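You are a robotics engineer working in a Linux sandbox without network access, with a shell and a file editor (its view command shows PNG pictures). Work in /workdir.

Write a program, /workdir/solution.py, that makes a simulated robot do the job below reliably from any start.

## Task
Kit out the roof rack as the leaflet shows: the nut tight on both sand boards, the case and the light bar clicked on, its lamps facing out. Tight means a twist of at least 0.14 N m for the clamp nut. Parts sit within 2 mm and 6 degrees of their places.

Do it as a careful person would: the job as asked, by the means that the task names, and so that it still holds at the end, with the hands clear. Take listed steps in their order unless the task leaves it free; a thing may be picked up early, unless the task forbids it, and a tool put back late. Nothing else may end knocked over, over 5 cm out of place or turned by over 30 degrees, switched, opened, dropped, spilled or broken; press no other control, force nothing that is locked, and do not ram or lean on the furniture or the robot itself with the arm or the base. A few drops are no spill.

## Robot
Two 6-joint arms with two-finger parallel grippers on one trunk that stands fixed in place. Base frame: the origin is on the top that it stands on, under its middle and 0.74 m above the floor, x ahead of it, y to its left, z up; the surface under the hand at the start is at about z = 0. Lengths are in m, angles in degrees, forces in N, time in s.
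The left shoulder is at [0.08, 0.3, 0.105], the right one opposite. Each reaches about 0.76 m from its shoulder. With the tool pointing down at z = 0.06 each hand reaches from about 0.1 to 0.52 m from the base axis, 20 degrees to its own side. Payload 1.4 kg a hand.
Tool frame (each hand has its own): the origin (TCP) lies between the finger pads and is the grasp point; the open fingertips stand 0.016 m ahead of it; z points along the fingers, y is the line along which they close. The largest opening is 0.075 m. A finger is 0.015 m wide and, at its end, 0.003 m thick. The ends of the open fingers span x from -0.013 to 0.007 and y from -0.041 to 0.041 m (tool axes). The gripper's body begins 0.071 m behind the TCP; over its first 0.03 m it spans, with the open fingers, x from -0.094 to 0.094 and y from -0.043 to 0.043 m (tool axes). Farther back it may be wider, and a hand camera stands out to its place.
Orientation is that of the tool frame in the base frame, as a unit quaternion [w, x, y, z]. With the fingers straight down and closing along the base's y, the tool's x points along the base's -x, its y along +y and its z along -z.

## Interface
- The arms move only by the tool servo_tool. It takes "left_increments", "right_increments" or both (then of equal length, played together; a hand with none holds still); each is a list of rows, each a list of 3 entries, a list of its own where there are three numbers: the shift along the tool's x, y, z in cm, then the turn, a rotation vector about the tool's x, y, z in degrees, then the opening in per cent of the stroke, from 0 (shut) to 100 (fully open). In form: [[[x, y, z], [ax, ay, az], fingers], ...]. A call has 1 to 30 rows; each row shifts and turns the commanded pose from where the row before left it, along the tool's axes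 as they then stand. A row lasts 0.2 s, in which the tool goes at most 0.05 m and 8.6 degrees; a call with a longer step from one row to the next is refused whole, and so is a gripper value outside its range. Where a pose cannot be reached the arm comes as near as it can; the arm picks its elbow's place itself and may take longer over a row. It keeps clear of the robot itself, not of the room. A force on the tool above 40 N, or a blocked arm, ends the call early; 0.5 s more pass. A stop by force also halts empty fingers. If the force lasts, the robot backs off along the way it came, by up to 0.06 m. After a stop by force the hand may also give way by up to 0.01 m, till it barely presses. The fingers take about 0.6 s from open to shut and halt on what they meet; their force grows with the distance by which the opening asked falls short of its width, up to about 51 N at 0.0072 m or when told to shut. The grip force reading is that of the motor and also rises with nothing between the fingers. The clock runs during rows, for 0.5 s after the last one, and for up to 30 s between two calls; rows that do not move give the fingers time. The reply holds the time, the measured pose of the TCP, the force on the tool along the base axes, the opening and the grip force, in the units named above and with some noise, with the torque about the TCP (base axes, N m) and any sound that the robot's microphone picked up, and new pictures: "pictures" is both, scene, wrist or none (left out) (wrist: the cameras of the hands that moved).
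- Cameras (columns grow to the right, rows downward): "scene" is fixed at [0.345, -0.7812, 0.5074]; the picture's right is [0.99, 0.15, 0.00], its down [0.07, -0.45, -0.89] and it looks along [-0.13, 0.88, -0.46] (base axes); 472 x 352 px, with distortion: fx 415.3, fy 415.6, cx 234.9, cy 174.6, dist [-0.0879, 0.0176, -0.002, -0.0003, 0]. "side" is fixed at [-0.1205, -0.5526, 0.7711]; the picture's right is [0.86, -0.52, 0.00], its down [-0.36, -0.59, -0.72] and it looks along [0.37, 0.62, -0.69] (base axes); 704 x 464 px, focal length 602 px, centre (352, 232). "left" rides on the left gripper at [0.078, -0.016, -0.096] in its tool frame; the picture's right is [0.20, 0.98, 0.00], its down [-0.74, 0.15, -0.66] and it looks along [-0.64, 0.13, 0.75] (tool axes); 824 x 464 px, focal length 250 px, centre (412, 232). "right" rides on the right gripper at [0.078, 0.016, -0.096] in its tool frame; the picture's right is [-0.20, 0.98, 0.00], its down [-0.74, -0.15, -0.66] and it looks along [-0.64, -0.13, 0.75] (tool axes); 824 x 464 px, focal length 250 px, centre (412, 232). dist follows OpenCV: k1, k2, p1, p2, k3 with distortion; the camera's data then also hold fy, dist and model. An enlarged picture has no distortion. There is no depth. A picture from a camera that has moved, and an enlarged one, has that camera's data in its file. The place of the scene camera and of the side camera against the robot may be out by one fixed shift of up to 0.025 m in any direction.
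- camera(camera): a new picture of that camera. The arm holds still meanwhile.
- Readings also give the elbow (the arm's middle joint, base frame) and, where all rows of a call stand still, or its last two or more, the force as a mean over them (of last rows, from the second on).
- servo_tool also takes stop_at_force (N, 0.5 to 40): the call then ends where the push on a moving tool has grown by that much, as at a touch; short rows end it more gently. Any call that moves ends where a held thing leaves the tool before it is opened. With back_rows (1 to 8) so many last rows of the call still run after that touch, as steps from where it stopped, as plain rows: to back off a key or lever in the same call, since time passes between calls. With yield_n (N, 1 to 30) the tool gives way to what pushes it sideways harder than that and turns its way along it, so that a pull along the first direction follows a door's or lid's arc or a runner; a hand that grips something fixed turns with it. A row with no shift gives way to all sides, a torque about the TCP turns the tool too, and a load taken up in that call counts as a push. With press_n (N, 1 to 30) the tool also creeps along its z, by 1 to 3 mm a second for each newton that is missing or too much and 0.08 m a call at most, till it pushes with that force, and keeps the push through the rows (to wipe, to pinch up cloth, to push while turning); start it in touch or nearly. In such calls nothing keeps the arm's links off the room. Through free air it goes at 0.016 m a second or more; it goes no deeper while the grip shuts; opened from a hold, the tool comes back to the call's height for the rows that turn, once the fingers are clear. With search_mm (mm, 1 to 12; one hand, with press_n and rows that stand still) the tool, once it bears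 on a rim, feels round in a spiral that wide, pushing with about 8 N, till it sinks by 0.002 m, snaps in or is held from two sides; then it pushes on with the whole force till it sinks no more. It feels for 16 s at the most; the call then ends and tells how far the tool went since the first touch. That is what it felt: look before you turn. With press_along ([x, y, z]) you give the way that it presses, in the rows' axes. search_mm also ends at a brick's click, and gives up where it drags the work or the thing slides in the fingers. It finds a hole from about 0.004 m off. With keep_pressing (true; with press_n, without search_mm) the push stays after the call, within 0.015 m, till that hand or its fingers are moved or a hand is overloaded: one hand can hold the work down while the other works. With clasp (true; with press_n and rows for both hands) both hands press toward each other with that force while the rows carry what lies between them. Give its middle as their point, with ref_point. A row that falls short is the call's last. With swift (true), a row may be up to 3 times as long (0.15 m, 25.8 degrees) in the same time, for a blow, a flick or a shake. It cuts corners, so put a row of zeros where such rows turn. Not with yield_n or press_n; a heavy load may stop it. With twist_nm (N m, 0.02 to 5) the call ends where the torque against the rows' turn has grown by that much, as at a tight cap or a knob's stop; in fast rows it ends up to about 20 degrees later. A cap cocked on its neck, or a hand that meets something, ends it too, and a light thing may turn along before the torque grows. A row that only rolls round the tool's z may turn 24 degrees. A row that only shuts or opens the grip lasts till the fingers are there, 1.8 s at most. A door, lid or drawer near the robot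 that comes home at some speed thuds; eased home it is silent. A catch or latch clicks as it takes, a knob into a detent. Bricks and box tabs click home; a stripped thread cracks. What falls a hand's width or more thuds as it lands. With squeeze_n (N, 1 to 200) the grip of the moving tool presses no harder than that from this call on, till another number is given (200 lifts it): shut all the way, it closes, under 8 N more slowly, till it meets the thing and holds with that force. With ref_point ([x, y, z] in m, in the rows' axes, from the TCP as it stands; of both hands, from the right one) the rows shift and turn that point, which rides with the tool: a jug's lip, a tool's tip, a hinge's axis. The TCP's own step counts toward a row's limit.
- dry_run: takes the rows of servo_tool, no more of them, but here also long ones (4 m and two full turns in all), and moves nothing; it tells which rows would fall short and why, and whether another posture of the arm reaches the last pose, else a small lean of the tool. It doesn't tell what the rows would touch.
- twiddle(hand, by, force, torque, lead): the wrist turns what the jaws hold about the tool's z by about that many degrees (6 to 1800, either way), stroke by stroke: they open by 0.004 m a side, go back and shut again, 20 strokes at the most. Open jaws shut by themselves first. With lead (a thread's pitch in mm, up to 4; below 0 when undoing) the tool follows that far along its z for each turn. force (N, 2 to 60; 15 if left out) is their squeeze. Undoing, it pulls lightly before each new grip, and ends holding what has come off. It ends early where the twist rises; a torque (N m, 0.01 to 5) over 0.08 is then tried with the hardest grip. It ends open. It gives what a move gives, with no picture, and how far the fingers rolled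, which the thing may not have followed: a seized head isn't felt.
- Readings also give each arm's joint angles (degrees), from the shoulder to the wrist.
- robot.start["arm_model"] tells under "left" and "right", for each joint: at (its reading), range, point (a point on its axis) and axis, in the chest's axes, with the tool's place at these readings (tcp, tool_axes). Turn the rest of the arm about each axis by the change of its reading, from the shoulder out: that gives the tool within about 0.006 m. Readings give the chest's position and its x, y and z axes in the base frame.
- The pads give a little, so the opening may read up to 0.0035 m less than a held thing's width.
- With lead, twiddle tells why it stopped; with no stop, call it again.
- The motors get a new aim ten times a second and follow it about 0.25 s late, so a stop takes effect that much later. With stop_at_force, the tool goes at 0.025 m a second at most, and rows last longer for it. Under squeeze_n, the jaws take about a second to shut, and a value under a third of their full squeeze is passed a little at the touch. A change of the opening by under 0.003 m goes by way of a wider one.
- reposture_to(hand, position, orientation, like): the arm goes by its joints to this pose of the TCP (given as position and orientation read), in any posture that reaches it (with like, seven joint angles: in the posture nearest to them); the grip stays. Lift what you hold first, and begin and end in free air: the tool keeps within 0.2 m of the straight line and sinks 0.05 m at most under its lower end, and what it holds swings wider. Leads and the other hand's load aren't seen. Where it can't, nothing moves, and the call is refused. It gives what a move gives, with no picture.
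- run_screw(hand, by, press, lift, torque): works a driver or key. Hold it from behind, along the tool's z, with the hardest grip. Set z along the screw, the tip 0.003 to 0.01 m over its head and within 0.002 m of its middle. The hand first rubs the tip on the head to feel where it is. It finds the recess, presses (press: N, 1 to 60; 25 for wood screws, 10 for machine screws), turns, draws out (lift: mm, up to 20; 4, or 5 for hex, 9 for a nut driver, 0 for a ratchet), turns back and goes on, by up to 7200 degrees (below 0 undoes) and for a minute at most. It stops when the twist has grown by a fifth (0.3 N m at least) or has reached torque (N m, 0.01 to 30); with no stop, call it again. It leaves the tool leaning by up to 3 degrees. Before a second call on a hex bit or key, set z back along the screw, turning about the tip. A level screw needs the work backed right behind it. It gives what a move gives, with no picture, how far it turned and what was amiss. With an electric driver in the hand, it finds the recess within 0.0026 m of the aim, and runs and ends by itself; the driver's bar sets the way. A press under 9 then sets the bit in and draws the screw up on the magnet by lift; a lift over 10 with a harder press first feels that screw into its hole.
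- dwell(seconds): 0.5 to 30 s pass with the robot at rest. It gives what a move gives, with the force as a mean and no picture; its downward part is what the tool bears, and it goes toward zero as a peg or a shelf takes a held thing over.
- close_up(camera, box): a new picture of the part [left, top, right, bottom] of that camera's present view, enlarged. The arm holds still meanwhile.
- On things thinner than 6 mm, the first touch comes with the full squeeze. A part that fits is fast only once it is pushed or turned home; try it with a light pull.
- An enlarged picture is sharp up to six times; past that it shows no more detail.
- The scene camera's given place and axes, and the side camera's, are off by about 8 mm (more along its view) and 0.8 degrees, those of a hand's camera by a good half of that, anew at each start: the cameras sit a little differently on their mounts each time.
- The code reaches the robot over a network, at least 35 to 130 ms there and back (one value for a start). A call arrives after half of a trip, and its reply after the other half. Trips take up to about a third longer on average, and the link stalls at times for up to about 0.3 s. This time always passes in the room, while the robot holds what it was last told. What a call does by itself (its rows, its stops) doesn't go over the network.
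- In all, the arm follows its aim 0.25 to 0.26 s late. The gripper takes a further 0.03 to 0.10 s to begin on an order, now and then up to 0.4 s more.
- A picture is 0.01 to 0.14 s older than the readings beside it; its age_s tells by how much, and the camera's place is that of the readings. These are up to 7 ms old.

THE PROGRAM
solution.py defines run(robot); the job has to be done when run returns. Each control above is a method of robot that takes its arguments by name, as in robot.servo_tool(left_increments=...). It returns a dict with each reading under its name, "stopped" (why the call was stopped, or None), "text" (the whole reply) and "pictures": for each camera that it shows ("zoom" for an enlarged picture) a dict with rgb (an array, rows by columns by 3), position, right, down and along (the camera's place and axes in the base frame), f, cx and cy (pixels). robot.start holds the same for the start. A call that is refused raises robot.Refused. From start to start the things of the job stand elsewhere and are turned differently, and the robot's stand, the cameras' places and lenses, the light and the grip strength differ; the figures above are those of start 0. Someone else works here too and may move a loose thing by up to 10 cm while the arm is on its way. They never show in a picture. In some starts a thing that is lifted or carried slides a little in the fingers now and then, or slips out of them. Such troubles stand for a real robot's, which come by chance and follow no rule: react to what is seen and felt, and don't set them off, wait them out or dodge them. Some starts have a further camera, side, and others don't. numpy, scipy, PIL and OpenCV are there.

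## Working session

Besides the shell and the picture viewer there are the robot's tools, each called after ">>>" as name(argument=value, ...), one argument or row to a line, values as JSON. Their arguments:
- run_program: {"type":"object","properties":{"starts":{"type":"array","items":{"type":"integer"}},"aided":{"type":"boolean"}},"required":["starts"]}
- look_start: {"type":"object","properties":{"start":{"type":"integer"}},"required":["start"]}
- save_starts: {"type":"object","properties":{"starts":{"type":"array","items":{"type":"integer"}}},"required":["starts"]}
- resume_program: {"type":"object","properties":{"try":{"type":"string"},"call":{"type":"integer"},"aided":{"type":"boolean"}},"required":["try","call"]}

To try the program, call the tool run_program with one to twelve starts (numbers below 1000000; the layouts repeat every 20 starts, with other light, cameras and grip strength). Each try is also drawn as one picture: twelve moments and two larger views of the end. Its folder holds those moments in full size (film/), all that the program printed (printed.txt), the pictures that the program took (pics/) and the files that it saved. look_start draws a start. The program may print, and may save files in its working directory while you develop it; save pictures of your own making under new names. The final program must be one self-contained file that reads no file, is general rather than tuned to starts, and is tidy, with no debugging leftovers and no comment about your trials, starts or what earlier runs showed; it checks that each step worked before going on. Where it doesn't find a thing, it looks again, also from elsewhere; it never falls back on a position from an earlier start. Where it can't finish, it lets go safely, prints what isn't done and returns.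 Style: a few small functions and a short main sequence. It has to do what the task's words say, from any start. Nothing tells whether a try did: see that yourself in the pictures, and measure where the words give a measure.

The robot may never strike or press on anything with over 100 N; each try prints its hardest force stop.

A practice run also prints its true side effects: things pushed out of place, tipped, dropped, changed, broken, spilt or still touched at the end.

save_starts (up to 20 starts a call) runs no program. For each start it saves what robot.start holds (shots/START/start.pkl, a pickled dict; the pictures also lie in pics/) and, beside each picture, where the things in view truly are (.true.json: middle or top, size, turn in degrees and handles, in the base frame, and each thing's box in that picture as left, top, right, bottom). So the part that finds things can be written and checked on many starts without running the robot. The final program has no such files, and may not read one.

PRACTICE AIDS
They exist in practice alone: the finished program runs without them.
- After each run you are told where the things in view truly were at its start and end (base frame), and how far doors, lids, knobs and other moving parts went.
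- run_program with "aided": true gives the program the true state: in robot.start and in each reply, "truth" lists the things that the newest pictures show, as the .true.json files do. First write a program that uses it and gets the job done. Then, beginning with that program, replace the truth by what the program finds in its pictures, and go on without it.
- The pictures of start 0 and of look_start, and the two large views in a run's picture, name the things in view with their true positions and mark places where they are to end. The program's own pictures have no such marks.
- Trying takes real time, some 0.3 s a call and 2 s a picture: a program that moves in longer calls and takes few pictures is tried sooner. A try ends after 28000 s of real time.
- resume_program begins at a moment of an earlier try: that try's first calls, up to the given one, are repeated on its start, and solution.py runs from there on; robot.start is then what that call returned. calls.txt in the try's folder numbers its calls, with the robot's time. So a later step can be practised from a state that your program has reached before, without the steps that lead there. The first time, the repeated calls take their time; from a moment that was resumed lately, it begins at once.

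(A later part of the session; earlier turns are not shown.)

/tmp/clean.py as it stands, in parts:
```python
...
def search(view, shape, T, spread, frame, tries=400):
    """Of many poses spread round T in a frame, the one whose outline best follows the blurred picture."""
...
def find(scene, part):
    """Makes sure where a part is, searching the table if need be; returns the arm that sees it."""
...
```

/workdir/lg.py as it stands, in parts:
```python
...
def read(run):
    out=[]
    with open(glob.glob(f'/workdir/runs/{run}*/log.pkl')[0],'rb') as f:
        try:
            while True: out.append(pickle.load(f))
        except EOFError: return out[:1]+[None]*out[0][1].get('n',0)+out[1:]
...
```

```bash
cd /workdir; cat > t60.py <<'E'
import re,glob,sys,numpy as np
np.set_printoptions(precision=1,suppress=True)
for f in sorted(sum([glob.glob(f'runs/{r}_*/log.txt') for r in sys.argv[1:]],[])):
    part=None;prev=None;out=[];k=0
    for l in open(f):
        m=re.search(r'MOUNT (.*)',l)
        if m: part=m[1];prev=None
        if '= pick' in l: k+=1; first=True
        m=re.search(r'load share ([\d.]+).*tool in part \[(.*)\] w ([\d.]+)',l)
        if m:
            v=np.array(m[2].split(),float)
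            if prev is not None and float(m[1])>.8:
                d=v-prev; d[3:]=(d[3:]+180)%360-180
                if np.linalg.norm(d[:3])>1.3 and first: out.append(f'   {l.split("|")[0]} pick {k} {part} slid {d}')
                first=False
            prev=v
        if '! travel' in l and 'slipped' in l: out.append(f'   {l.split("|")[0]} pick {k} {part} OUT')
    print(f,k); print('\n'.join(out)) if out else 0
E
python3 t60.py 023 026 028
```

```text
runs/023_start61/log.txt 2
runs/023_start62/log.txt 9
runs/023_start63/log.txt 10
runs/023_start64/log.txt 7
runs/023_start65/log.txt 9
   [293 pick 4 light bar slid [-0.4  0.5  3.9  0.3 -1.5  0. ]
runs/023_start66/log.txt 5
   [180 pick 4 second sand board slid [-2.4  0.   0.6  0.1 -0.9  0.2]
runs/023_start67/log.txt 2
   [100 pick 2 second sand board OUT
runs/023_start69/log.txt 9
   [343 pick 6 cool box slid [ 1.1  0.1 -1.  -0.9 -0.1 -0.6]
runs/026_start70/log.txt 10
   [71 pick 1 first sand board slid [-0.2 -0.1  5.9 -0.4 -0.5  0.2]
   [416 pick 8 green jerry can slid [-1.1 -0.3  1.9 -5.1  0.1  0.9]
runs/026_start71/log.txt 9
   [334 pick 6 cool box slid [-0.2 -0.9 -1.  -0.5  0.1 -0.3]
runs/026_start72/log.txt 9
   [553 pick 8 red jerry can slid [-0.8 -0.3 -1.3 -0.5 -1.8  0.2]
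runs/026_start73/log.txt 11
   [71 pick 1 first sand board slid [ 0.2  0.   2.4  0.1  0.3 -0.1]
   [102 pick 2 second sand board OUT
   [647 pick 11 extinguisher slid [-0.3 -0.1  2.  -0.3 -0.6 -0.1]
runs/026_start74/log.txt 9
   [449 pick 9 extinguisher slid [ 0.7  1.4 -1.3 -0.8  0.6  0.2]
runs/026_start75/log.txt 10
   [584 pick 8 green jerry can slid [-2.3  0.2  0.7  7.7  0.4  0.6]
runs/026_start76/log.txt 4
   [291 pick 4 clamp nut OUT
runs/026_start77/log.txt 10
   [415 pick 7 cool box slid [ -1.3   0.4   3.3 -64.7  -1.5   6.1]
   [570 pick 9 red jerry can slid [ 2.7  0.2 -0.9  0.   1.1 -0.3]
   [625 pick 10 extinguisher slid [0.9 1.1 1.6 0.5 0.2 0.2]
runs/026_start78/log.txt 11
   [105 pick 2 second sand board slid [-0.2  0.   4.4  0.7  1.3  0.4]
   [481 pick 9 red jerry can slid [ 1.2  0.  -0.6 -0.8  1.8  0. ]
runs/026_start79/log.txt 9
   [102 pick 2 second sand board slid [ 1.2  0.2  3.6  0.3  0.3 -0.6]
   [314 pick 4 light bar slid [-1.4 -0.1  0.6  0.1  0.5  0. ]
   [402 pick 7 green jerry can slid [-1.3  0.2  0.2 -3.3  0.3 -0.2]
runs/026_start80/log.txt 10
   [416 pick 7 cool box slid [ 2.9 -0.2 -3.8 -0.5  1.6 -0.3]
runs/028_start81/log.txt 10
   [103 pick 1 first sand board slid [ 0.1  0.   1.9  0.1  0.4 -0.1]
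   [148 pick 2 second sand board OUT
runs/028_start82/log.txt 2
runs/028_start83/log.txt 3
   [102 pick 1 first sand board OUT
   [160 pick 3 second sand board OUT
runs/028_start84/log.txt 10
   [840 pick 8 green jerry can slid [-0.4  0.   1.5  0.   0.4  0. ]
runs/028_start85/log.txt 9
   [372 pick 4 light bar slid [0.1 0.  3.  0.  1.  0.1]
runs/028_start86/log.txt 10
   [148 pick 2 second sand board slid [-0.2  0.   3.4  0.   0.   0. ]
   [390 pick 4 light bar slid [-0.9 -0.1  4.3  4.3  0.  -0.8]
   [467 pick 6 cargo case slid [-4.   0.  -1.   0.   2.9  0. ]
runs/028_start87/log.txt 1
   [108 pick 1 first sand board OUT
runs/028_start88/log.txt 11
   [562 pick 9 green jerry can slid [0.7 0.  1.2 0.  2.2 0. ]
runs/028_start89/log.txt 10
   [363 pick 4 light bar OUT
   [513 pick 8 green jerry can slid [ 0.  -1.2 -1.3  0.5  0.5  0. ]
runs/028_start96/log.txt 10
   [157 pick 2 second sand board slid [ 0.   0.   3.2  0.7  0.  -0.2]
   [514 pick 6 cool box slid [ 0.   0.9  2.5 -1.8  1.8 -0.2]
   [592 pick 8 green jerry can slid [-0.9  0.  -1.3 -0.4  0.   0. ]
runs/028_start98/log.txt 10
   [384 pick 4 light bar slid [0.8 0.  1.7 0.  1.2 0. ]
   [570 pick 8 red jerry can slid [-1.3  0.   7.1 -6.2  0.  -0.7]
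runs/028_start99/log.txt 9
```

```bash
cd /workdir; cat lg.py; grep -n "measure\|load" runs/028_start87/log.txt | head; ls runs/028_start87/ | head -30; cat shots/*/pics/*side*.true.json 2>/dev/null | python3 -c "
import sys,re
s=sys.stdin.read()
i=s.find('board rest'); print(s[i-20:i+500])"
```

```text
import pickle,cv2,numpy as np,sys,glob
def read(run):
    out=[]
    with open(glob.glob(f'/workdir/runs/{run}*/log.pkl')[0],'rb') as f:
        try:
            while True: out.append(pickle.load(f))
        except EOFError: return out[:1]+[None]*out[0][1].get('n',0)+out[1:]
def pic(e): return cv2.imdecode(list(e[2]['pictures'].values())[0]['rgb'],1)
if __name__=='__main__':
    # lg.py run cols width n n n ... : montage of overlays or raw pictures
    from dev import sheet
    L=read(sys.argv[1]);ims=[]
    for a in sys.argv[4:]:
        n=int(a.rstrip('r'));f=[] if a.endswith('r') else glob.glob(f'/workdir/runs/{sys.argv[1]}*/ov_{n:04d}_*')
        im=cv2.imread(f[-1])[...,::-1] if f else np.uint8(255*(pic(L[n])/255.)**.7)
        im=np.ascontiguousarray(im)
        if not f: cv2.putText(im,str(n),(5,22),0,.7,(255,255,0),2)
        ims.append(im)
    sheet(ims,int(sys.argv[2]),'/workdir/pics/a.png',int(sys.argv[3]))
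16:[91|602s]    measure share 0.78 n 121 seen 1.00 [190.6 115.5  12.2   0.1  -0.1 167.7] True
19:[95|621s]    measure share 0.99 n 145 seen 1.00 [191.2 117.7  16.4  -0.3  -0.6 167.6] True
23:[99|629s]    measure share 1.00 n 137 seen 1.00 [193.  117.1  16.6   0.1  -1.  167.4] True
26:[102|635s]    measure share 1.00 n 139 seen 1.00 [192.8 117.   16.7   0.3  -1.2 167.4] True
31:[107|648s]    load share 0.98 n 104 seen 0.73 tool in part [ -0.6  -0.1  17.5   0.8  -0.4 179.8] w 31.4
33:[108|660s]    CALL servo_tool {} t 208.7 [([0.2909, -0.0561, 0.0885], [-2.5, -3.0, -3.6], -0.07, -42.4)] | stopped: stopped in row 23 (right hand): the held thing left the tool; the commanded pose is now the measured one | stopped in row 23 (right hand): the held thing left the tool; the commanded pose is now the measured one
37:[113|671s]    measure share 1.00 n 126 seen 0.78 [316.6 -67.6  29.3   0.6  -0.5  90.6] True
43:[121|691s]    measure share 1.00 n 99 seen 0.62 [316.9 -69.3  28.2  -0.9  -0.2  90.1] True
48:[128|712s]    measure share 1.00 n 138 seen 0.85 [315.7 -67.9  29.8   0.2  -0.3  90.7] True
53:[135|730s]    measure share 1.00 n 84 seen 0.54 [316.1 -67.1  28.6   1.   -0.7  90.6] True
calls.txt
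film
film.png
log.pkl
log.txt
ov_0091_measure.jpg
ov_0095_measure.jpg
ov_0099_measure.jpg
ov_0102_measure.jpg
ov_0107_load.jpg
ov_0113_measure.jpg
ov_0115_rack.jpg
ov_0121_measure.jpg
ov_0123_rack.jpg
ov_0128_measure.jpg
ov_0130_rack.jpg
ov_0135_measure.jpg
ov_0137_rack.jpg
ov_0142_measure.jpg
ov_0144_rack.jpg
ov_0149_measure.jpg
ov_0151_rack.jpg
ov_0156_measure.jpg
ov_0158_rack.jpg
ov_0163_measure.jpg
ov_0165_rack.jpg
ov_0170_measure.jpg
ov_0172_rack.jpg
pics
printed.txt
9, 209]}, {"name": "board rest", "centre": [0.288, 0.283, 0.007], "size": [0.132, 0.1, 0.014], "yaw": -18.0, "tilt": 0, "foot_top_z": [0.0, 0.014], "box": [279, 165, 353, 206]}, {"name": "spur gear", "centre": [0.351, 0.422, 0.02], "size": [0.047, 0.047, 0.016], "yaw": -90.0, "tilt": 0, "foot_top_z": [0.012, 0.028], "box": [299, 128, 321, 143]}, {"name": "output gear", "centre": [0.275, 0.422, 0.027], "size": [0.053, 0.054, 0.042], "yaw": -90.0, "tilt": 0, "foot_top_z": [0.006, 0.048], "box": [265, 132, 291, 154]},
```

```bash
cd /workdir; python3 lg.py 028_start88 2 800 $(ls runs/028_start88 | grep "ov_.*measure" | sed 's/ov_0*\([0-9]*\)_.*/\1r/' | head -7 | tail -7 | tr '\n' ' ' | cut -d' ' -f1,2,5,6)
```

```text
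(no output)
```

View /workdir/pics/a.png

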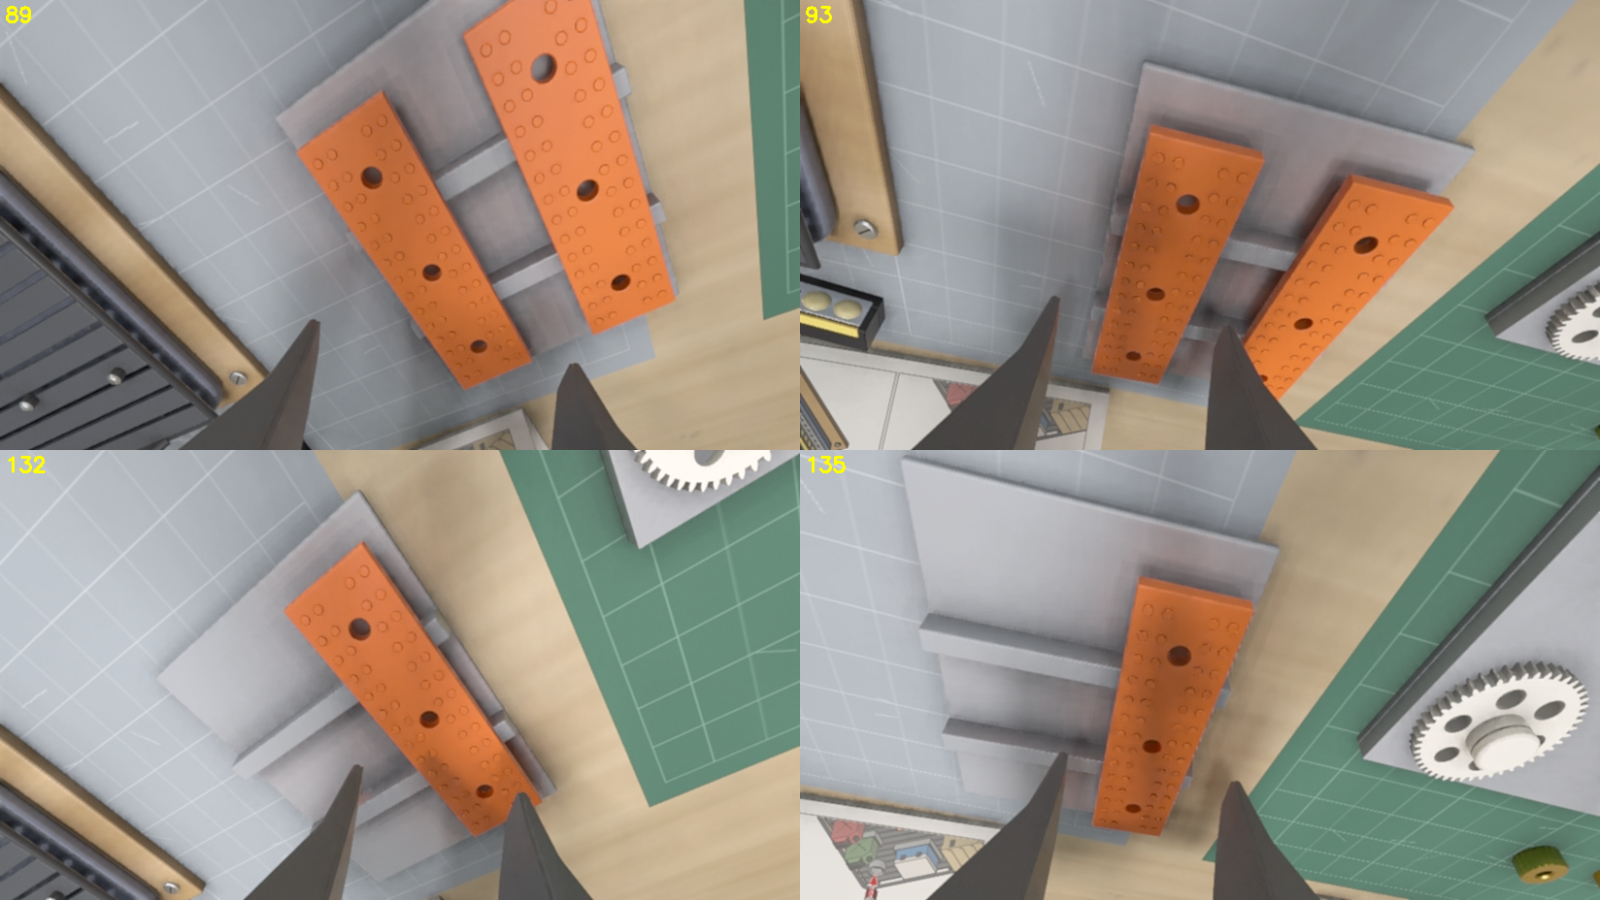

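```bash
cd /workdir; grep "MOUNT\|PLAN\|  !\|= inspect\|= set_aside" runs/028_start84/log.txt | cut -c1-200 | sed -n 16,50p; echo; grep -A60 "MOUNT ext" runs/028_start96/log.txt | grep -v "move \|CALL" | cut -c1-200
```

```text
[439|1520s] #### MOUNT cool box
[445|1553s]  = inspect 
[451|1590s]  = inspect 
[540|1895s]  = inspect 
[546|1919s]  = inspect 
[720|2476s]  = inspect left
[720|2477s] PLAN cool box [ 148.4 -274.4   10.9    4.7   -1.4  113.6] -inf None
[720|2477s] #### MOUNT cool box
[726|2489s]  = inspect left
[726|2490s] PLAN cool box [ 149.1 -275.7   10.9   -0.9    2.5  113.1] -inf None
[726|2490s] #### MOUNT cool box
[733|2504s]  = inspect left
[733|2505s] PLAN cool box [ 149.8 -275.8   10.7   -0.9    2.5  113. ] -inf None
[733|2505s] #### MOUNT cool box
[739|2516s]  = inspect left
[739|2522s] PLAN cool box [ 150.4 -275.7   10.6   -0.9    2.6  113.3] 7.3 ('right', array([ -0. ,  -6.6,  31.9,  29.7,  29.7, -86.4]), array([ 194., -444.,    0.,    0.,    0.,  -60.]))
[766|2590s]  = set_aside 
[766|2590s] #### MOUNT cool box
[771|2603s]  = inspect right
[771|2605s] PLAN cool box [ 196.  -441.7    1.9    0.1    1.2  120. ] 22.4 ('right', array([  2.2,  -0. ,  32.3,  18.8,  -0. , 179. ]), array([368.7, -14.8,  30. ,   0. ,   0. , -89.1]))
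[818|2704s] #### MOUNT green jerry can
[824|2714s]  = inspect right
[824|2715s] PLAN green jerry can [ 248.  -319.1    1.7   -0.8    0.4   51.6] 23.5 ('right', array([-0. ,  0. , 35.7,  0. , -0. ,  0. ]), array([327.6, -73.5,  30. ,   0. ,   0. ,  90.9]))
[864|2796s] #### MOUNT red jerry can
[869|2804s]  = inspect right
[869|2806s] PLAN red jerry can [ 289.2 -185.4    0.5   -0.2    0.   -42.8] 24.2 ('right', array([-0. ,  0. , 35.7,  0. , -0. ,  0. ]), array([283.6, -74.2,  30. ,   0. ,   0. ,  90.9]))
[909|2886s] #### MOUNT extinguisher
[915|2897s]  = inspect right
[915|2900s] PLAN extinguisher [ 475.4 -126.7   -1.7   -0.2   -0.3   83.5] 18.9 ('right', array([-0. , -0. , 33.7,  0. , -0. , 30. ]), array([381.7, -76.6,  30. ,   0. ,   0. , -89.1]))

[665|2151s] #### MOUNT extinguisher
[670|2160s]    measure share 0.93 n 49 seen 1.00 [ 305.6 -361.4    0.3   -0.6    0.2   32.4] True
[670|2160s]  = inspect right
[670|2164s] PLAN extinguisher [ 305.6 -361.4    0.3   -0.6    0.2   32.4] 24.8 ('right', array([-0. ,  0. , 33.7,  0. , -0. ,  0. ]), array([ 383.7, -245.1,   30. ,   -0. ,   -0. ,  -91.9]))
[673|2174s]    measure share 0.95 n 48 seen 1.00 [ 305.8 -359.2   -0.2   -0.2   -0.2   30.1] True
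[673|2174s]      off [ 3.3 -0.3 -9.1 -0.4 -0.1 -1. ]
[677|2179s]    measure share 1.00 n 50 seen 1.00 [ 305.6 -360.4    0.1   -0.1   -0.4   29.9] True
[677|2179s]      off [-0.4  1.   1.2 -0.  -0.2 -0.3]
[683|2191s]    load share 0.95 n 29 seen 0.53 tool in part [-1.   0.1 32.5  0.3 -0.1 -0.1] w 12.9
[683|2191s]  = pick 
[686|2203s]    load share 0.86 n 27 seen 0.55 tool in part [-0.4  0.1 32.5  0.3 -0.6 -0.1] w 13.0
[688|2207s]    rack share 0.95 n 360 seen 0.30 [ 0.  -0.2 -0.3 -0.  -0.3  0. ] LOAD AT [-2.1 -0.2 38.7  0.7  1.1  0.3]
[688|2207s]      off [-2.1 -0.2 22.7  0.7  1.1  0.3]
[696|2221s]    load share 0.85 n 27 seen 0.55 tool in part [-1.   0.1 33.2  0.3 -1.2 -0.1] w 13.0
[698|2225s]    rack share 0.87 n 300 seen 0.28 [ 1.  -0.3 -0.6 -0.3 -0.4 -0. ] LOAD AT [-0.5 -1.9 13.5 -0.1  0.8  0. ]
[698|2225s]      off [-0.5 -1.9 -2.5 -0.1  0.8  0. ]
[704|2234s]      off [ 0.7  0.   0.6  0.  -0.  -0.2]
[707|2240s]    load share 0.81 n 16 seen 0.34 tool in part [-0.5  0.1 32.8  0.3  0.3 -0.1] w 13.0
[709|2244s]    rack share 0.89 n 276 seen 0.26 [ 0.5 -0.1 -0.9 -0.3 -0.2 -0.1] LOAD AT [ 1.4 -0.2 -2.1  0.1 -1.7 -0.1]
[709|2244s]  = seat 
[715|2253s]    rack share 0.94 n 334 seen 0.28 [ 1.1 -0.6  0.1 -0.1 -0.  -0.2]
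[717|2256s]    measure share 0.97 n 36 seen 0.71 [ 383.1 -246.2   29.7   -1.4   -0.2  -91.2] True
[717|2256s]      off [-0.   0.  -0.4 -0.6 -0.9  0.8]
[717|2256s]  = sits True
[719|2261s] END 1206.5
```

```bash
cd /workdir; for f in runs/02[368]_*/log.txt; do awk -v f=$f '/MOUNT/{b=($0~/board/); k=0} b&&/load share/{k++; if(k<=2){match($0,/\[[^\[]*\] w/); s=substr($0,RSTART+1,RLENGTH-4); split(s,a," "); printf "%s%s", (k==1?"\n" substr(f,6,11) " ":" -> "), a[3]}} b&&/! travel.*slipped/{printf " OUT"}' $f; done | paste - - - | column -t -s$'\t'; grep -c "no longer there" runs/02[368]_*/log.txt | grep -v ":0"
```

```text
runs/023_start66/log.txt:10
runs/026_start73/log.txt:1
runs/026_start77/log.txt:1
runs/026_start78/log.txt:2
runs/028_start82/log.txt:2bash: column: command not found
```

```bash
cd /workdir; for f in runs/02[368]_*/log.txt; do awk -v f=$f '/MOUNT/{b=($0~/board/); k=0} b&&/load share/{k++; if(k<=2){match($0,/\[[^\[]*\] w/); s=substr($0,RSTART+1,RLENGTH-4); split(s,a," "); printf "%s%s", (k==1?" | " substr(f,15,2) " ":">"), a[3]}} b&&/! travel.*slipped/{printf " OUT"}' $f; done; echo; sed -n '/^\[439/,/^\[546/p' runs/028_start84/log.txt | cut -c1-200 | head -30; ls runs/028_start84 | grep "ov_04[45]\|ov_05[34]\|ov_07[12]"; python3 lg.py 028_start96 2 800 717 717r 707 709
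```

```text
 | 61 14.2>13.9 | 61 17.9>17.9 | 62 15.9>15.6 | 62 16.2>16.4 | 63 15.2>15.1 | 63 16.6>17. | 64 15.>14.8 | 64 16.3>16.6 | 65 16.4>15.5 | 65 16.5>16.5 | 66 15.4>15.2 | 66 16.8>16.9 | 66 22.>22.3 | 66 18.8>19.4 | 67 15.5>14.9 | 67 18. OUT | 69 14.9>14.5 | 69 15.5>15.7 | 70 16.>21.9 | 70 17.1>17.7 | 71 17.5>16.8 | 71 17.1>17.7 | 72 17.2>17. | 72 16.6>17.1 | 73 16.>18.4 | 73 17. OUT | 73 18.9>19. | 73 16.8>16.4 | 74 15.7>15.5 | 74 15.3>15.7 | 75 15.1>14.8 | 75 14.8>15.3 | 75 18.3>18.3 | 76 13.9>13. | 76 17.8>18.1 | 77 15.7>15.5 | 77 15.7>15.9 | 78 16.1>15.7 | 78 14.6>19. | 79 18.9>18.4 | 79 15.3>18.9 | 80 16.9>16.5 | 80 16.6>16.9 | 81 16.8>18.7 | 81 16.5 OUT | 81 18.8>18.9 | 82 15.1>15. | 82 14.6>14.4 | 83 17.3 OUT | 83 16.>15.9 | 83 15.5 OUT | 84 15.9>15.6 | 84 16.4>16.2 | 85 17.9>17.8 | 85 14.5>14.3 | 86 17.>16.8 | 86 17.2>20.6 | 87 17.5 OUT | 88 16.4>16.2 | 88 17.1>16.8 | 89 14.9>14.7 | 89 17.>17. | 96 19.1>18.9 | 96 16.9>20.1 | 98 15.9>15.8 | 98 16.2>16.1 | 99 22.6>22.4 | 99 18.6>18.4
[439|1520s]        move 3 miss [1.  0.5 2. ]
[439|1520s] #### MOUNT cool box
[440|1521s]    CALL dry_run {} t None [] | stopped: None | every row is in reach
[445|1553s]    measure share 0.52 n 77 seen 1.00 [ 156.7 -274.7    1.3   -0.2    0.7  113.1] False
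[445|1553s]  = inspect 
[446|1563s]    CALL dry_run {} t None [] | stopped: None | every row is in reach
[451|1590s]    measure share 0.54 n 76 seen 0.91 [ 157.  -274.6    1.2   -0.2    0.9  113.2] False
[451|1590s]  = inspect 
[452|1601s]    CALL dry_run {} t None [] | stopped: None | every row is in reach
[535|1874s]    CALL dry_run {} t None [] | stopped: None | every row is in reach
[540|1895s]    measure share 0.52 n 78 seen 1.00 [ 156.6 -274.4    1.5   -0.1    1.1  113.3] False
[540|1895s]  = inspect 
[541|1902s]    CALL dry_run {} t None [] | stopped: None | every row is in reach
[546|1919s]    measure share 0.52 n 77 seen 1.00 [ 156.7 -275.     1.3   -0.2    1.   113.2] False
ov_0445_measure.jpg
ov_0451_measure.jpg
ov_0540_measure.jpg
ov_0546_measure.jpg
ov_0720_measure.jpg
ov_0726_measure.jpg
```

View /workdir/pics/a.png

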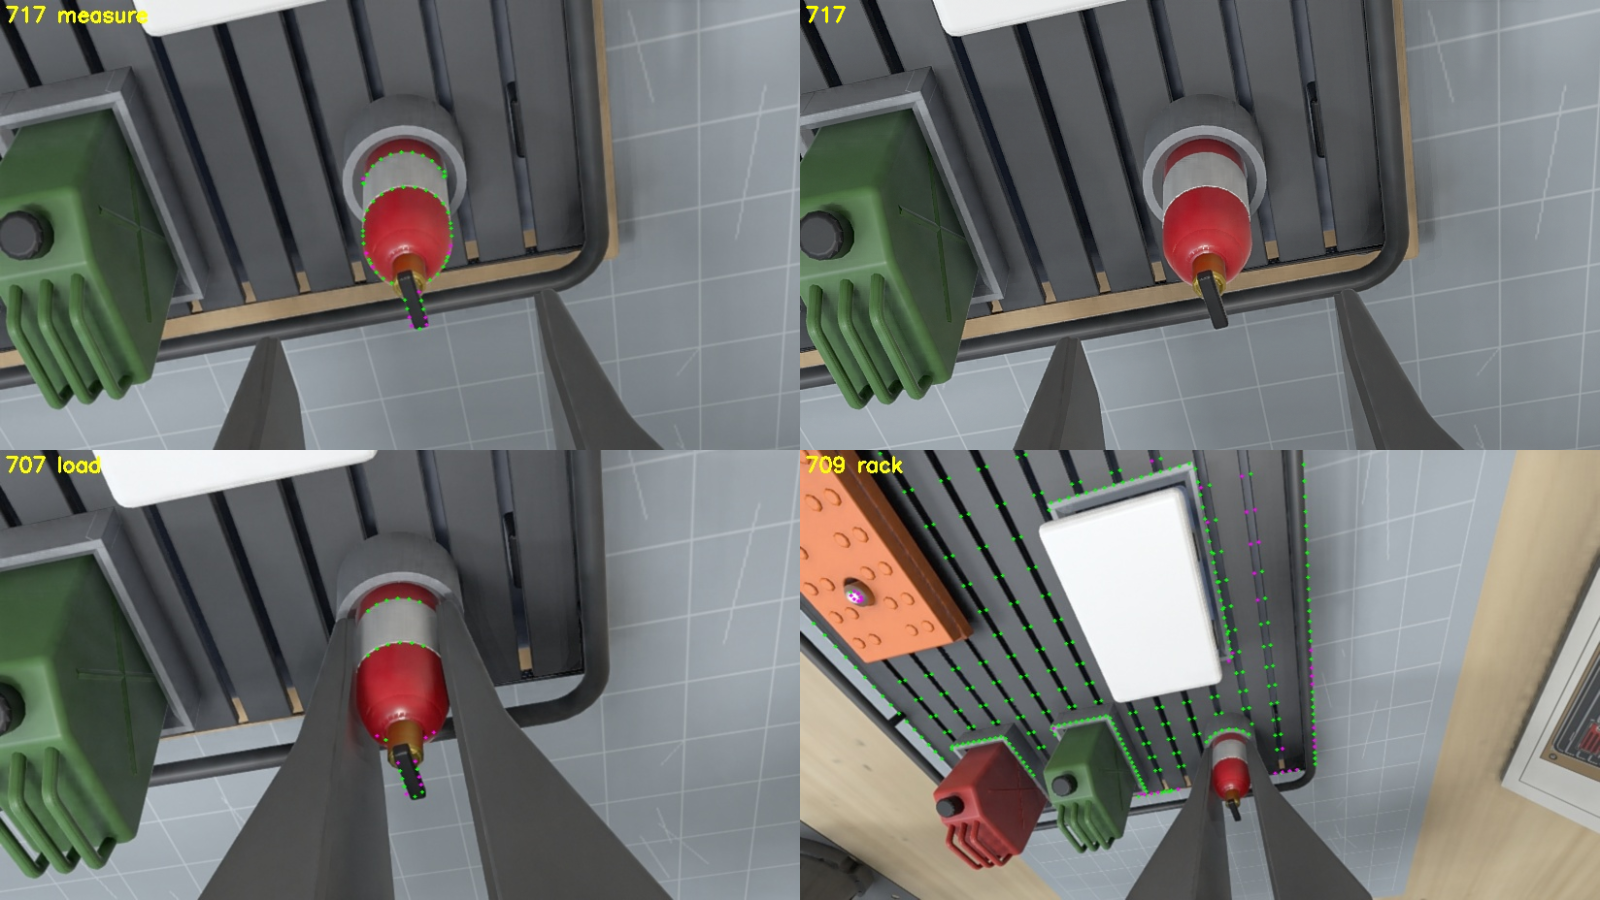

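```bash
cd /workdir; python3 lg.py 028_start84 2 800 445 443r 540 720
```

```text
(no output)
```

View /workdir/pics/a.png

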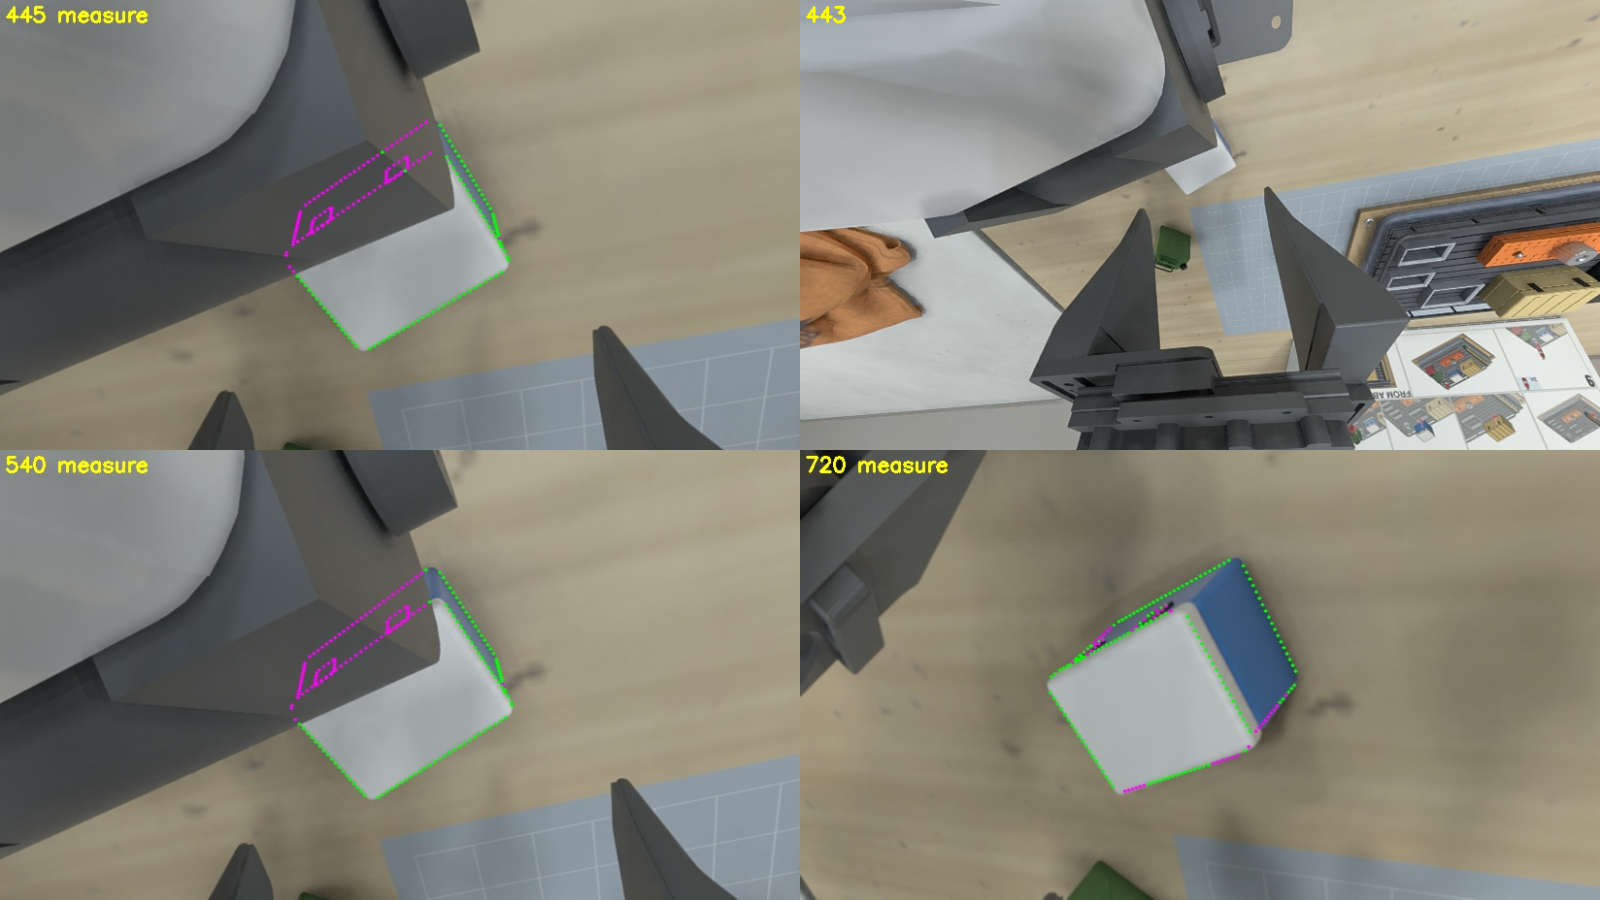

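```bash
cd /workdir; cat t57.py | head -40; cat dev.py | head -60; cat ed.py
```

```text
"""collects the measure pictures of the logged runs"""
from bench import *
import re
def nums(s): return np.array([float(x) for x in re.findall(r'-?\d+\.?\d*',s)])
def shot(B,n):
    e=B.L[n];arm=[a for a in B.scene.arms if a.side==e[1]['camera']][0];k=n
    while k>0 and not (B.L[k] and (B.L[k][0]=='dwell' or B.L[k][0]=='servo_tool' and arm.side+'_increments' in B.L[k][1])): k-=1
    arm.take(B.L[k][2]);return arm
cases=[]
for d in sorted(glob.glob('/workdir/runs/02[136]_start*')):
    run=os.path.basename(d);lines=open(d+'/log.txt').read().split('\n');B=None
    for i,l in enumerate(lines):
        m=re.match(r'\[(\d+)\|',l)
        if not m: continue
        n=int(m[1])
        if '#### MOUNT' in l:
            name=l.split('MOUNT ')[1]
            if B is None: B=Bench(run,n)
            else: B.restore(f'{d}/snap_{n}.pkl')
        elif B and ' measure share' in l and B.L[n][0]=='close_up':
            arm=shot(B,n);T=pose(*nums(re.findall(r'\[[^\]|]*\]',l)[-1]).reshape(2,3));nx=lines[i+1]+lines[i+2]
            kind='inspect' if '= inspect' in lines[i+1] else 'sits' if ' rack share' in lines[i-1] and (' off ' in lines[i+1]) else 'pick'
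            c=dict(run=run,n=n,name=name,kind=kind,T=T,share=nums(l.split('share')[1])[0],pic=B.L[n][2]['pictures']['zoom'],tool=arm.tool,mount=arm.mount,width=round(arm.width),rack=B.scene.rack,done=[(p.name,p.pose) for p in B.scene.parts if p.pose is not None and p.name!=name])
            if kind=='sits': c['goal']=T@inv(pose(*nums(lines[i+1].split('off')[1]).reshape(2,3)))
            cases.append(c)
pickle.dump(cases,open('/tmp/measures.pkl','wb'));print(len(cases))
import pickle,glob,json,numpy as np,cv2
from PIL import Image
def load(*names):
    g={}
    for n in names: exec(compile(open(f'/workdir/src/{n}.py').read(),n,'exec'),g)
    return g
def campose(p):
    T=np.eye(4);u,_,v=np.linalg.svd(np.array([p['right'],p['down'],p['along']]).T);T[:3,:3]=u@v;T[:3,3]=np.array(p['position'])*1000;return T
def toolpose(o,h):
    from scipy.spatial.transform import Rotation
    q=o[h+'_orientation'];T=np.eye(4);T[:3,:3]=Rotation.from_quat([*q[1:],q[0]]).as_matrix();T[:3,3]=np.array(o[h+'_position'])*1000;return T
def picfile(f):
    p=json.load(open(f+'.json'));p['rgb']=np.array(Image.open(f+'.png').convert('RGB'));return p
def draw(g,view,items,k=1,gamma=.7,rgb=None):
    im=(255*((view.rgb if rgb is None else rgb)/255.)**gamma).astype(np.uint8)
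    if k!=1: im=cv2.resize(im,None,fx=k,fy=k,interpolation=cv2.INTER_CUBIC)
    im=np.ascontiguousarray(im)
    for shape,T in items:
        l=g['Outline'](view,shape,T)
        if not len(l.point): continue
        off,suit=l.crossings(view,2)
        ok=((np.abs(off)<1.2)&(suit>.15)).any(1)
        for p,o in zip(l.pixel,ok): cv2.circle(im,tuple(int(round(c)) for c in ((p+.5)*k-.5)*16),12,(0,255,0) if o else (255,0,255),-1,cv2.LINE_AA,4)
    return im
def sheet(ims,cols,out,W=None):
    if W: ims=[cv2.resize(i,(W,int(i.shape[0]*W/i.shape[1])),interpolation=cv2.INTER_AREA) for i in ims]
    h=max(i.shape[0] for i in ims);w=max(i.shape[1] for i in ims);rows=(len(ims)+cols-1)//cols
    M=np.zeros((rows*h,cols*w,3),np.uint8)
    for k,i in enumerate(ims): M[k//cols*h:k//cols*h+i.shape[0],k%cols*w:k%cols*w+i.shape[1]]=i
    Image.fromarray(M).save(out)
def calibrate(g,make,par,free,obs,rounds=3,reach=3,prior=None,sig=3.,verbose=True):
    """obs: list of dict(views,T,prior,spread). Joint fit of shape parameters and poses."""
    Outline,pose,twist,inv=g['Outline'],g['pose'],g['twist'],g['inv']
    par=dict(par);p0=dict(par)
    for r in range(rounds):
        sh=make(par);D=[]
        for k in free:
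            for e in (1e-4,-1e-4):
                s2=make({**par,k:par[k]+e})
                if s2.rows.shape==sh.rows.shape: break
            D.append((s2.rows-sh.rows)/e)
        D=np.array(D);n=len(free);H=np.eye(n)/sig**2;b=np.array([(p0[k]-par[k]) for k in free])/sig**2;tot=[]
        for k,(v,s) in (prior or {}).items(): i=free.index(k);H[i,i]+=1/s**2;b[i]+=(v-par[k])/s**2
        for o in obs:
            o['T'],o['q']=g['refine'](o['views'],sh,o['T'],o['prior'],o['spread'],(reach,2))
            if o['q']<.3: continue
            Js=[];ms=[];ws=[]
            for v in o['views']:
                l=Outline(v,sh,o['T'])
                if not len(l.point): continue
                off,suit=l.crossings(v,reach);j=(suit*np.exp(-.5*(off/(reach*.6))**2)).argmax(1);e=np.arange(len(j));m=off[e,j]
                Jp=(D[:,l.index,:3]*l.jacobian[None,:,:3]).sum(2)+D[:,l.index,15]*l.gain
                Js.append(np.c_[Jp.T,l.jacobian]);ms.append(m);ws.append(l.weight*suit[e,j]/(1+(m/(reach*.4))**2)**2)
            J=np.vstack(Js);m=np.concatenate(ms);w=np.concatenate(ws);A=J.T*w@J;c=J.T@(w*m)
            F=np.diag(1/np.square(o['spread']));A[n:,n:]+=F;c[n:]-=F@twist(inv(o['prior'])@o['T'])
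            S=A[:n,n:]@np.linalg.inv(A[n:,n:]);H+=A[:n,:n]-S@A[n:,:n];b+=c[:n]-S@c[n:];tot.append(np.sqrt(w@m**2/w.sum()))
        d=np.linalg.solve(H,b)
        for k,x in zip(free,d): par[k]+=x
    if verbose:
        sd=np.sqrt(np.diag(np.linalg.inv(H)))
def sub(f,a,b,n=1):
    p=f'/workdir/src/{f}.py';s=open(p).read();assert s.count(a)>=1,(f,a);assert n!=1 or s.count(a)==1,(f,a,s.count(a));open(p,'w').write(s.replace(a,b))
def fn(f,head,new):
    """replaces the function or method that starts with head"""
    p=f'/workdir/src/{f}.py';L=open(p).read().split('\n');i=[k for k,l in enumerate(L) if l.lstrip().startswith(head)];assert len(i)==1,(head,i);i=i[0]
    ind=len(L[i])-len(L[i].lstrip());j=i+1
    while j<len(L) and (not L[j].strip() or len(L[j])-len(L[j].lstrip())>ind): j+=1
    while not L[j-1].strip(): j-=1
    L[i:j]=new.strip('\n').split('\n');open(p,'w').write('\n'.join(L))
```

```bash
cd /workdir; cat bench.py; cat devs.py | head -50
```

```text
from devs import *
import lg
def unpack(r):
    r=dict(r);r['pictures']={k:{**p,'rgb':cv2.imdecode(p['rgb'],1)} for k,p in r.get('pictures',{}).items()};return r
class Bench:
    def __init__(s,run,snap):
        s.L=lg.read(run);d=glob.glob(f'/workdir/runs/{run}*')[0]
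        class R: start=unpack(s.L[0][2])
        s.scene=Scene([Arm(R,'right'),Arm(R,'left')]);s.restore(f'{d}/snap_{snap}.pkl')
    def restore(s,f):
        st=pickle.load(open(f,'rb'));vars(s.scene).update(st['scene'])
        for o,d in zip(s.scene.arms+s.scene.parts,st['arms']+st['parts']): vars(o).update(d)
    def shot(s,n):
        e=s.L[n];arm=[a for a in s.scene.arms if a.side==e[1]['camera']][0]
        k=n
        while k>0 and not (s.L[k] and s.L[k][0]=='servo_tool' and arm.side+'_increments' in s.L[k][1]): k-=1
        arm.take(s.L[k][2]);return arm.shot(list(unpack(e[2])['pictures'].values())[0])
def calib(make,par,free,obs,reaches=(6,6,4,3,2,2),prior=None,sig=3.):
    """obs: dict(views=[...],T,prior,spread,frame)"""
    par=dict(par);p0=dict(par);n=len(free)
    for reach in reaches:
        sh=make(par);D=[]
        for k in free:
            for e in (1e-4,-1e-4):
                s2=make({**par,k:par[k]+e})
                if s2.rows.shape==sh.rows.shape: break
            D.append((s2.rows-sh.rows)/e)
        D=np.array(D);H=np.eye(n)/sig**2;b=np.array([(p0[k]-par[k]) for k in free])/sig**2;tot=[];back=[];shares=[]
        for k,(v,s) in (prior or {}).items(): i=free.index(k);H[i,i]+=1/s**2;b[i]+=(v-par[k])/s**2
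        for o in obs:
            Js=[];ms=[];ws=[];fr=o.get('frame',o['prior'])
            for v in o['views']:
                l=Outline(v,sh,o['T'])
                if not len(l.point): continue
                R=int(round(reach*max(1,v.f/500)));off,suit=l.crossings(R);j=(suit*np.exp(-.5*(off/(R*.6))**2)).argmax(1);e=np.arange(len(j));m=off[e,j]
                Jp=((D[:,l.index,:3]*(l.out@o['T'][:3,:3])[None]).sum(2)+D[:,l.index,15])*l.gain
                Js.append(np.c_[Jp.T,l.slopes(fr)]);ms.append(m);ws.append(l.weight*suit[e,j]/(1+(m/(R*.5))**2)**2);shares.append(l.weight@((np.abs(m)<1.2)&(suit[e,j]>.15))/l.weight.sum())
            J=np.vstack(Js);m=np.concatenate(ms);w=np.concatenate(ws);A=J.T*w@J;c=J.T@(w*m)
            F=np.diag(1/np.square(o['spread']));A[n:,n:]+=F;c[n:]-=F@twist(inv(fr)@o['T']@inv(o['prior'])@fr)
            I=np.linalg.inv(A[n:,n:]);S=A[:n,n:]@I;H+=A[:n,:n]-S@A[n:,:n];b+=c[:n]-S@c[n:];tot.append(np.sqrt(w@m**2/w.sum()));back.append((o,I,c[n:],A[n:,:n],fr))
        d=np.linalg.solve(H,b)
        for k,x in zip(free,d): par[k]+=x
        for o,I,c,B,fr in back: e=I@(c-B@d);o['T']=fr@pose(e[:3],e[3:])@inv(fr)@o['T']
    sd=np.sqrt(np.diag(np.linalg.inv(H)))
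    print('rms',np.round(np.mean(tot),3),'share',np.round(np.mean(shares),3),' '.join(f'{k}={par[k]:.2f}({s:.2f})' for k,s in zip(free,sd)))
    return par
def hits(shape,obs):
    seen=np.zeros(len(shape.rows));good=seen.copy()
    for o in obs:
        for v in o['views']:
            l=Outline(v,shape,o['T'])
            if len(l.point):
                off,suit=l.crossings(2);seen[l.index]+=1;good[l.index]+=((np.abs(off)<1.2)&(suit>.15)).any(1)
    return seen,good
from dev import *
import os,time
g=load('a_geom','b_vision','c_models','d_arm','e_scene','f_plan','g_job');globals().update(g)
np.set_printoptions(precision=1,suppress=True,linewidth=200)
def truth(layout):
    seen=[]
    for f in sorted(glob.glob(f'/workdir/shots/{layout%20}/pics/*.true.json')):
        d=json.load(open(f))
        for t in (d if isinstance(d,list) else d.get('things',d.get('truth'))):
            if not any(s['name']==t['name'] and np.allclose(s['centre'],t['centre'],atol=.003) for s in seen): seen.append(t)
    return seen
def survey_shots(s):
    d=f'/workdir/runs/009_start{s}/pics/';out=[];arms=[]
    class R: start=pickle.load(open(f'/workdir/shots/{s%20}/start.pkl','rb'))
    for h in('right','left'):
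        p=R.start['pictures'][h]=picfile(d+'000_'+h);W=campose(p)@inv(nominal(h))
        R.start[h+'_position']=W[:3,3]/1000;R.start[h+'_orientation']=np.roll(Rotation.from_matrix(W[:3,:3]).as_quat(),1)
        A=Arm(R,h);arms.append(A)
        for f in sorted(glob.glob(d+f'*_{h}.png')):
            p=picfile(f[:-4]);A.joints=A.solve(campose(p)@inv(nominal(h)),-10);sh=A.shot(p);sh.name=os.path.basename(f)[:-4];out.append(sh)
    return arms,out
def wire(im,v,shape,T,col=(0,255,0)):
    for rings in shape.rings:
        px=v.pixels(apply(T,rings)).round().astype(int)
        for r in px: cv2.polylines(im,[r],True,col,1)
        for r in px.transpose(1,0,2): cv2.polylines(im,[np.ascontiguousarray(r)],False,col,1)
def draw(view,items,k=1,gamma=.7):
    im=(255*(view.rgb/255.)**gamma).astype(np.uint8)
    if k!=1: im=cv2.resize(im,None,fx=k,fy=k,interpolation=cv2.INTER_CUBIC)
    im=np.ascontiguousarray(im)
    for shape,T in items:
        l=Outline(view,shape,T)
        if not len(l.point): continue
        off,suit=l.crossings(2);ok=((np.abs(off)<1.2)&(suit>.15)).any(1)
        for p,o in zip(l.pixel,ok): cv2.circle(im,tuple(int(round(c)) for c in ((p+.5)*k-.5)*16),18,(0,255,0) if o else (255,0,255),-1,cv2.LINE_AA,4)
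    return im
def scatter(x,y,bad,title,W=560,H=400):
    im=np.full((H,W,3),255,np.uint8);x0,x1,y0,y1=x.min(),x.max(),y.min(),y.max()
    f=lambda a,b:(int(40+(a-x0)/(x1-x0)*(W-50)),int(H-25-(b-y0)/(y1-y0)*(H-45)))
    for v in np.linspace(x0,x1,7): cv2.line(im,f(v,y0),f(v,y1),(220,)*3);cv2.putText(im,f'{v:.0f}',(f(v,y0)[0]-15,H-8),0,.4,(0,0,0))
    for v in np.linspace(y0,y1,7): cv2.line(im,f(x0,v),f(x1,v),(220,)*3);cv2.putText(im,f'{v:.0f}',(2,f(x0,v)[1]+4),0,.4,(0,0,0))
    for a,b,c in zip(x,y,bad): cv2.circle(im,f(a,b),3,(230,0,0) if c else (0,170,0),-1)
    cv2.putText(im,title,(50,14),0,.5,(0,0,0));return im
```

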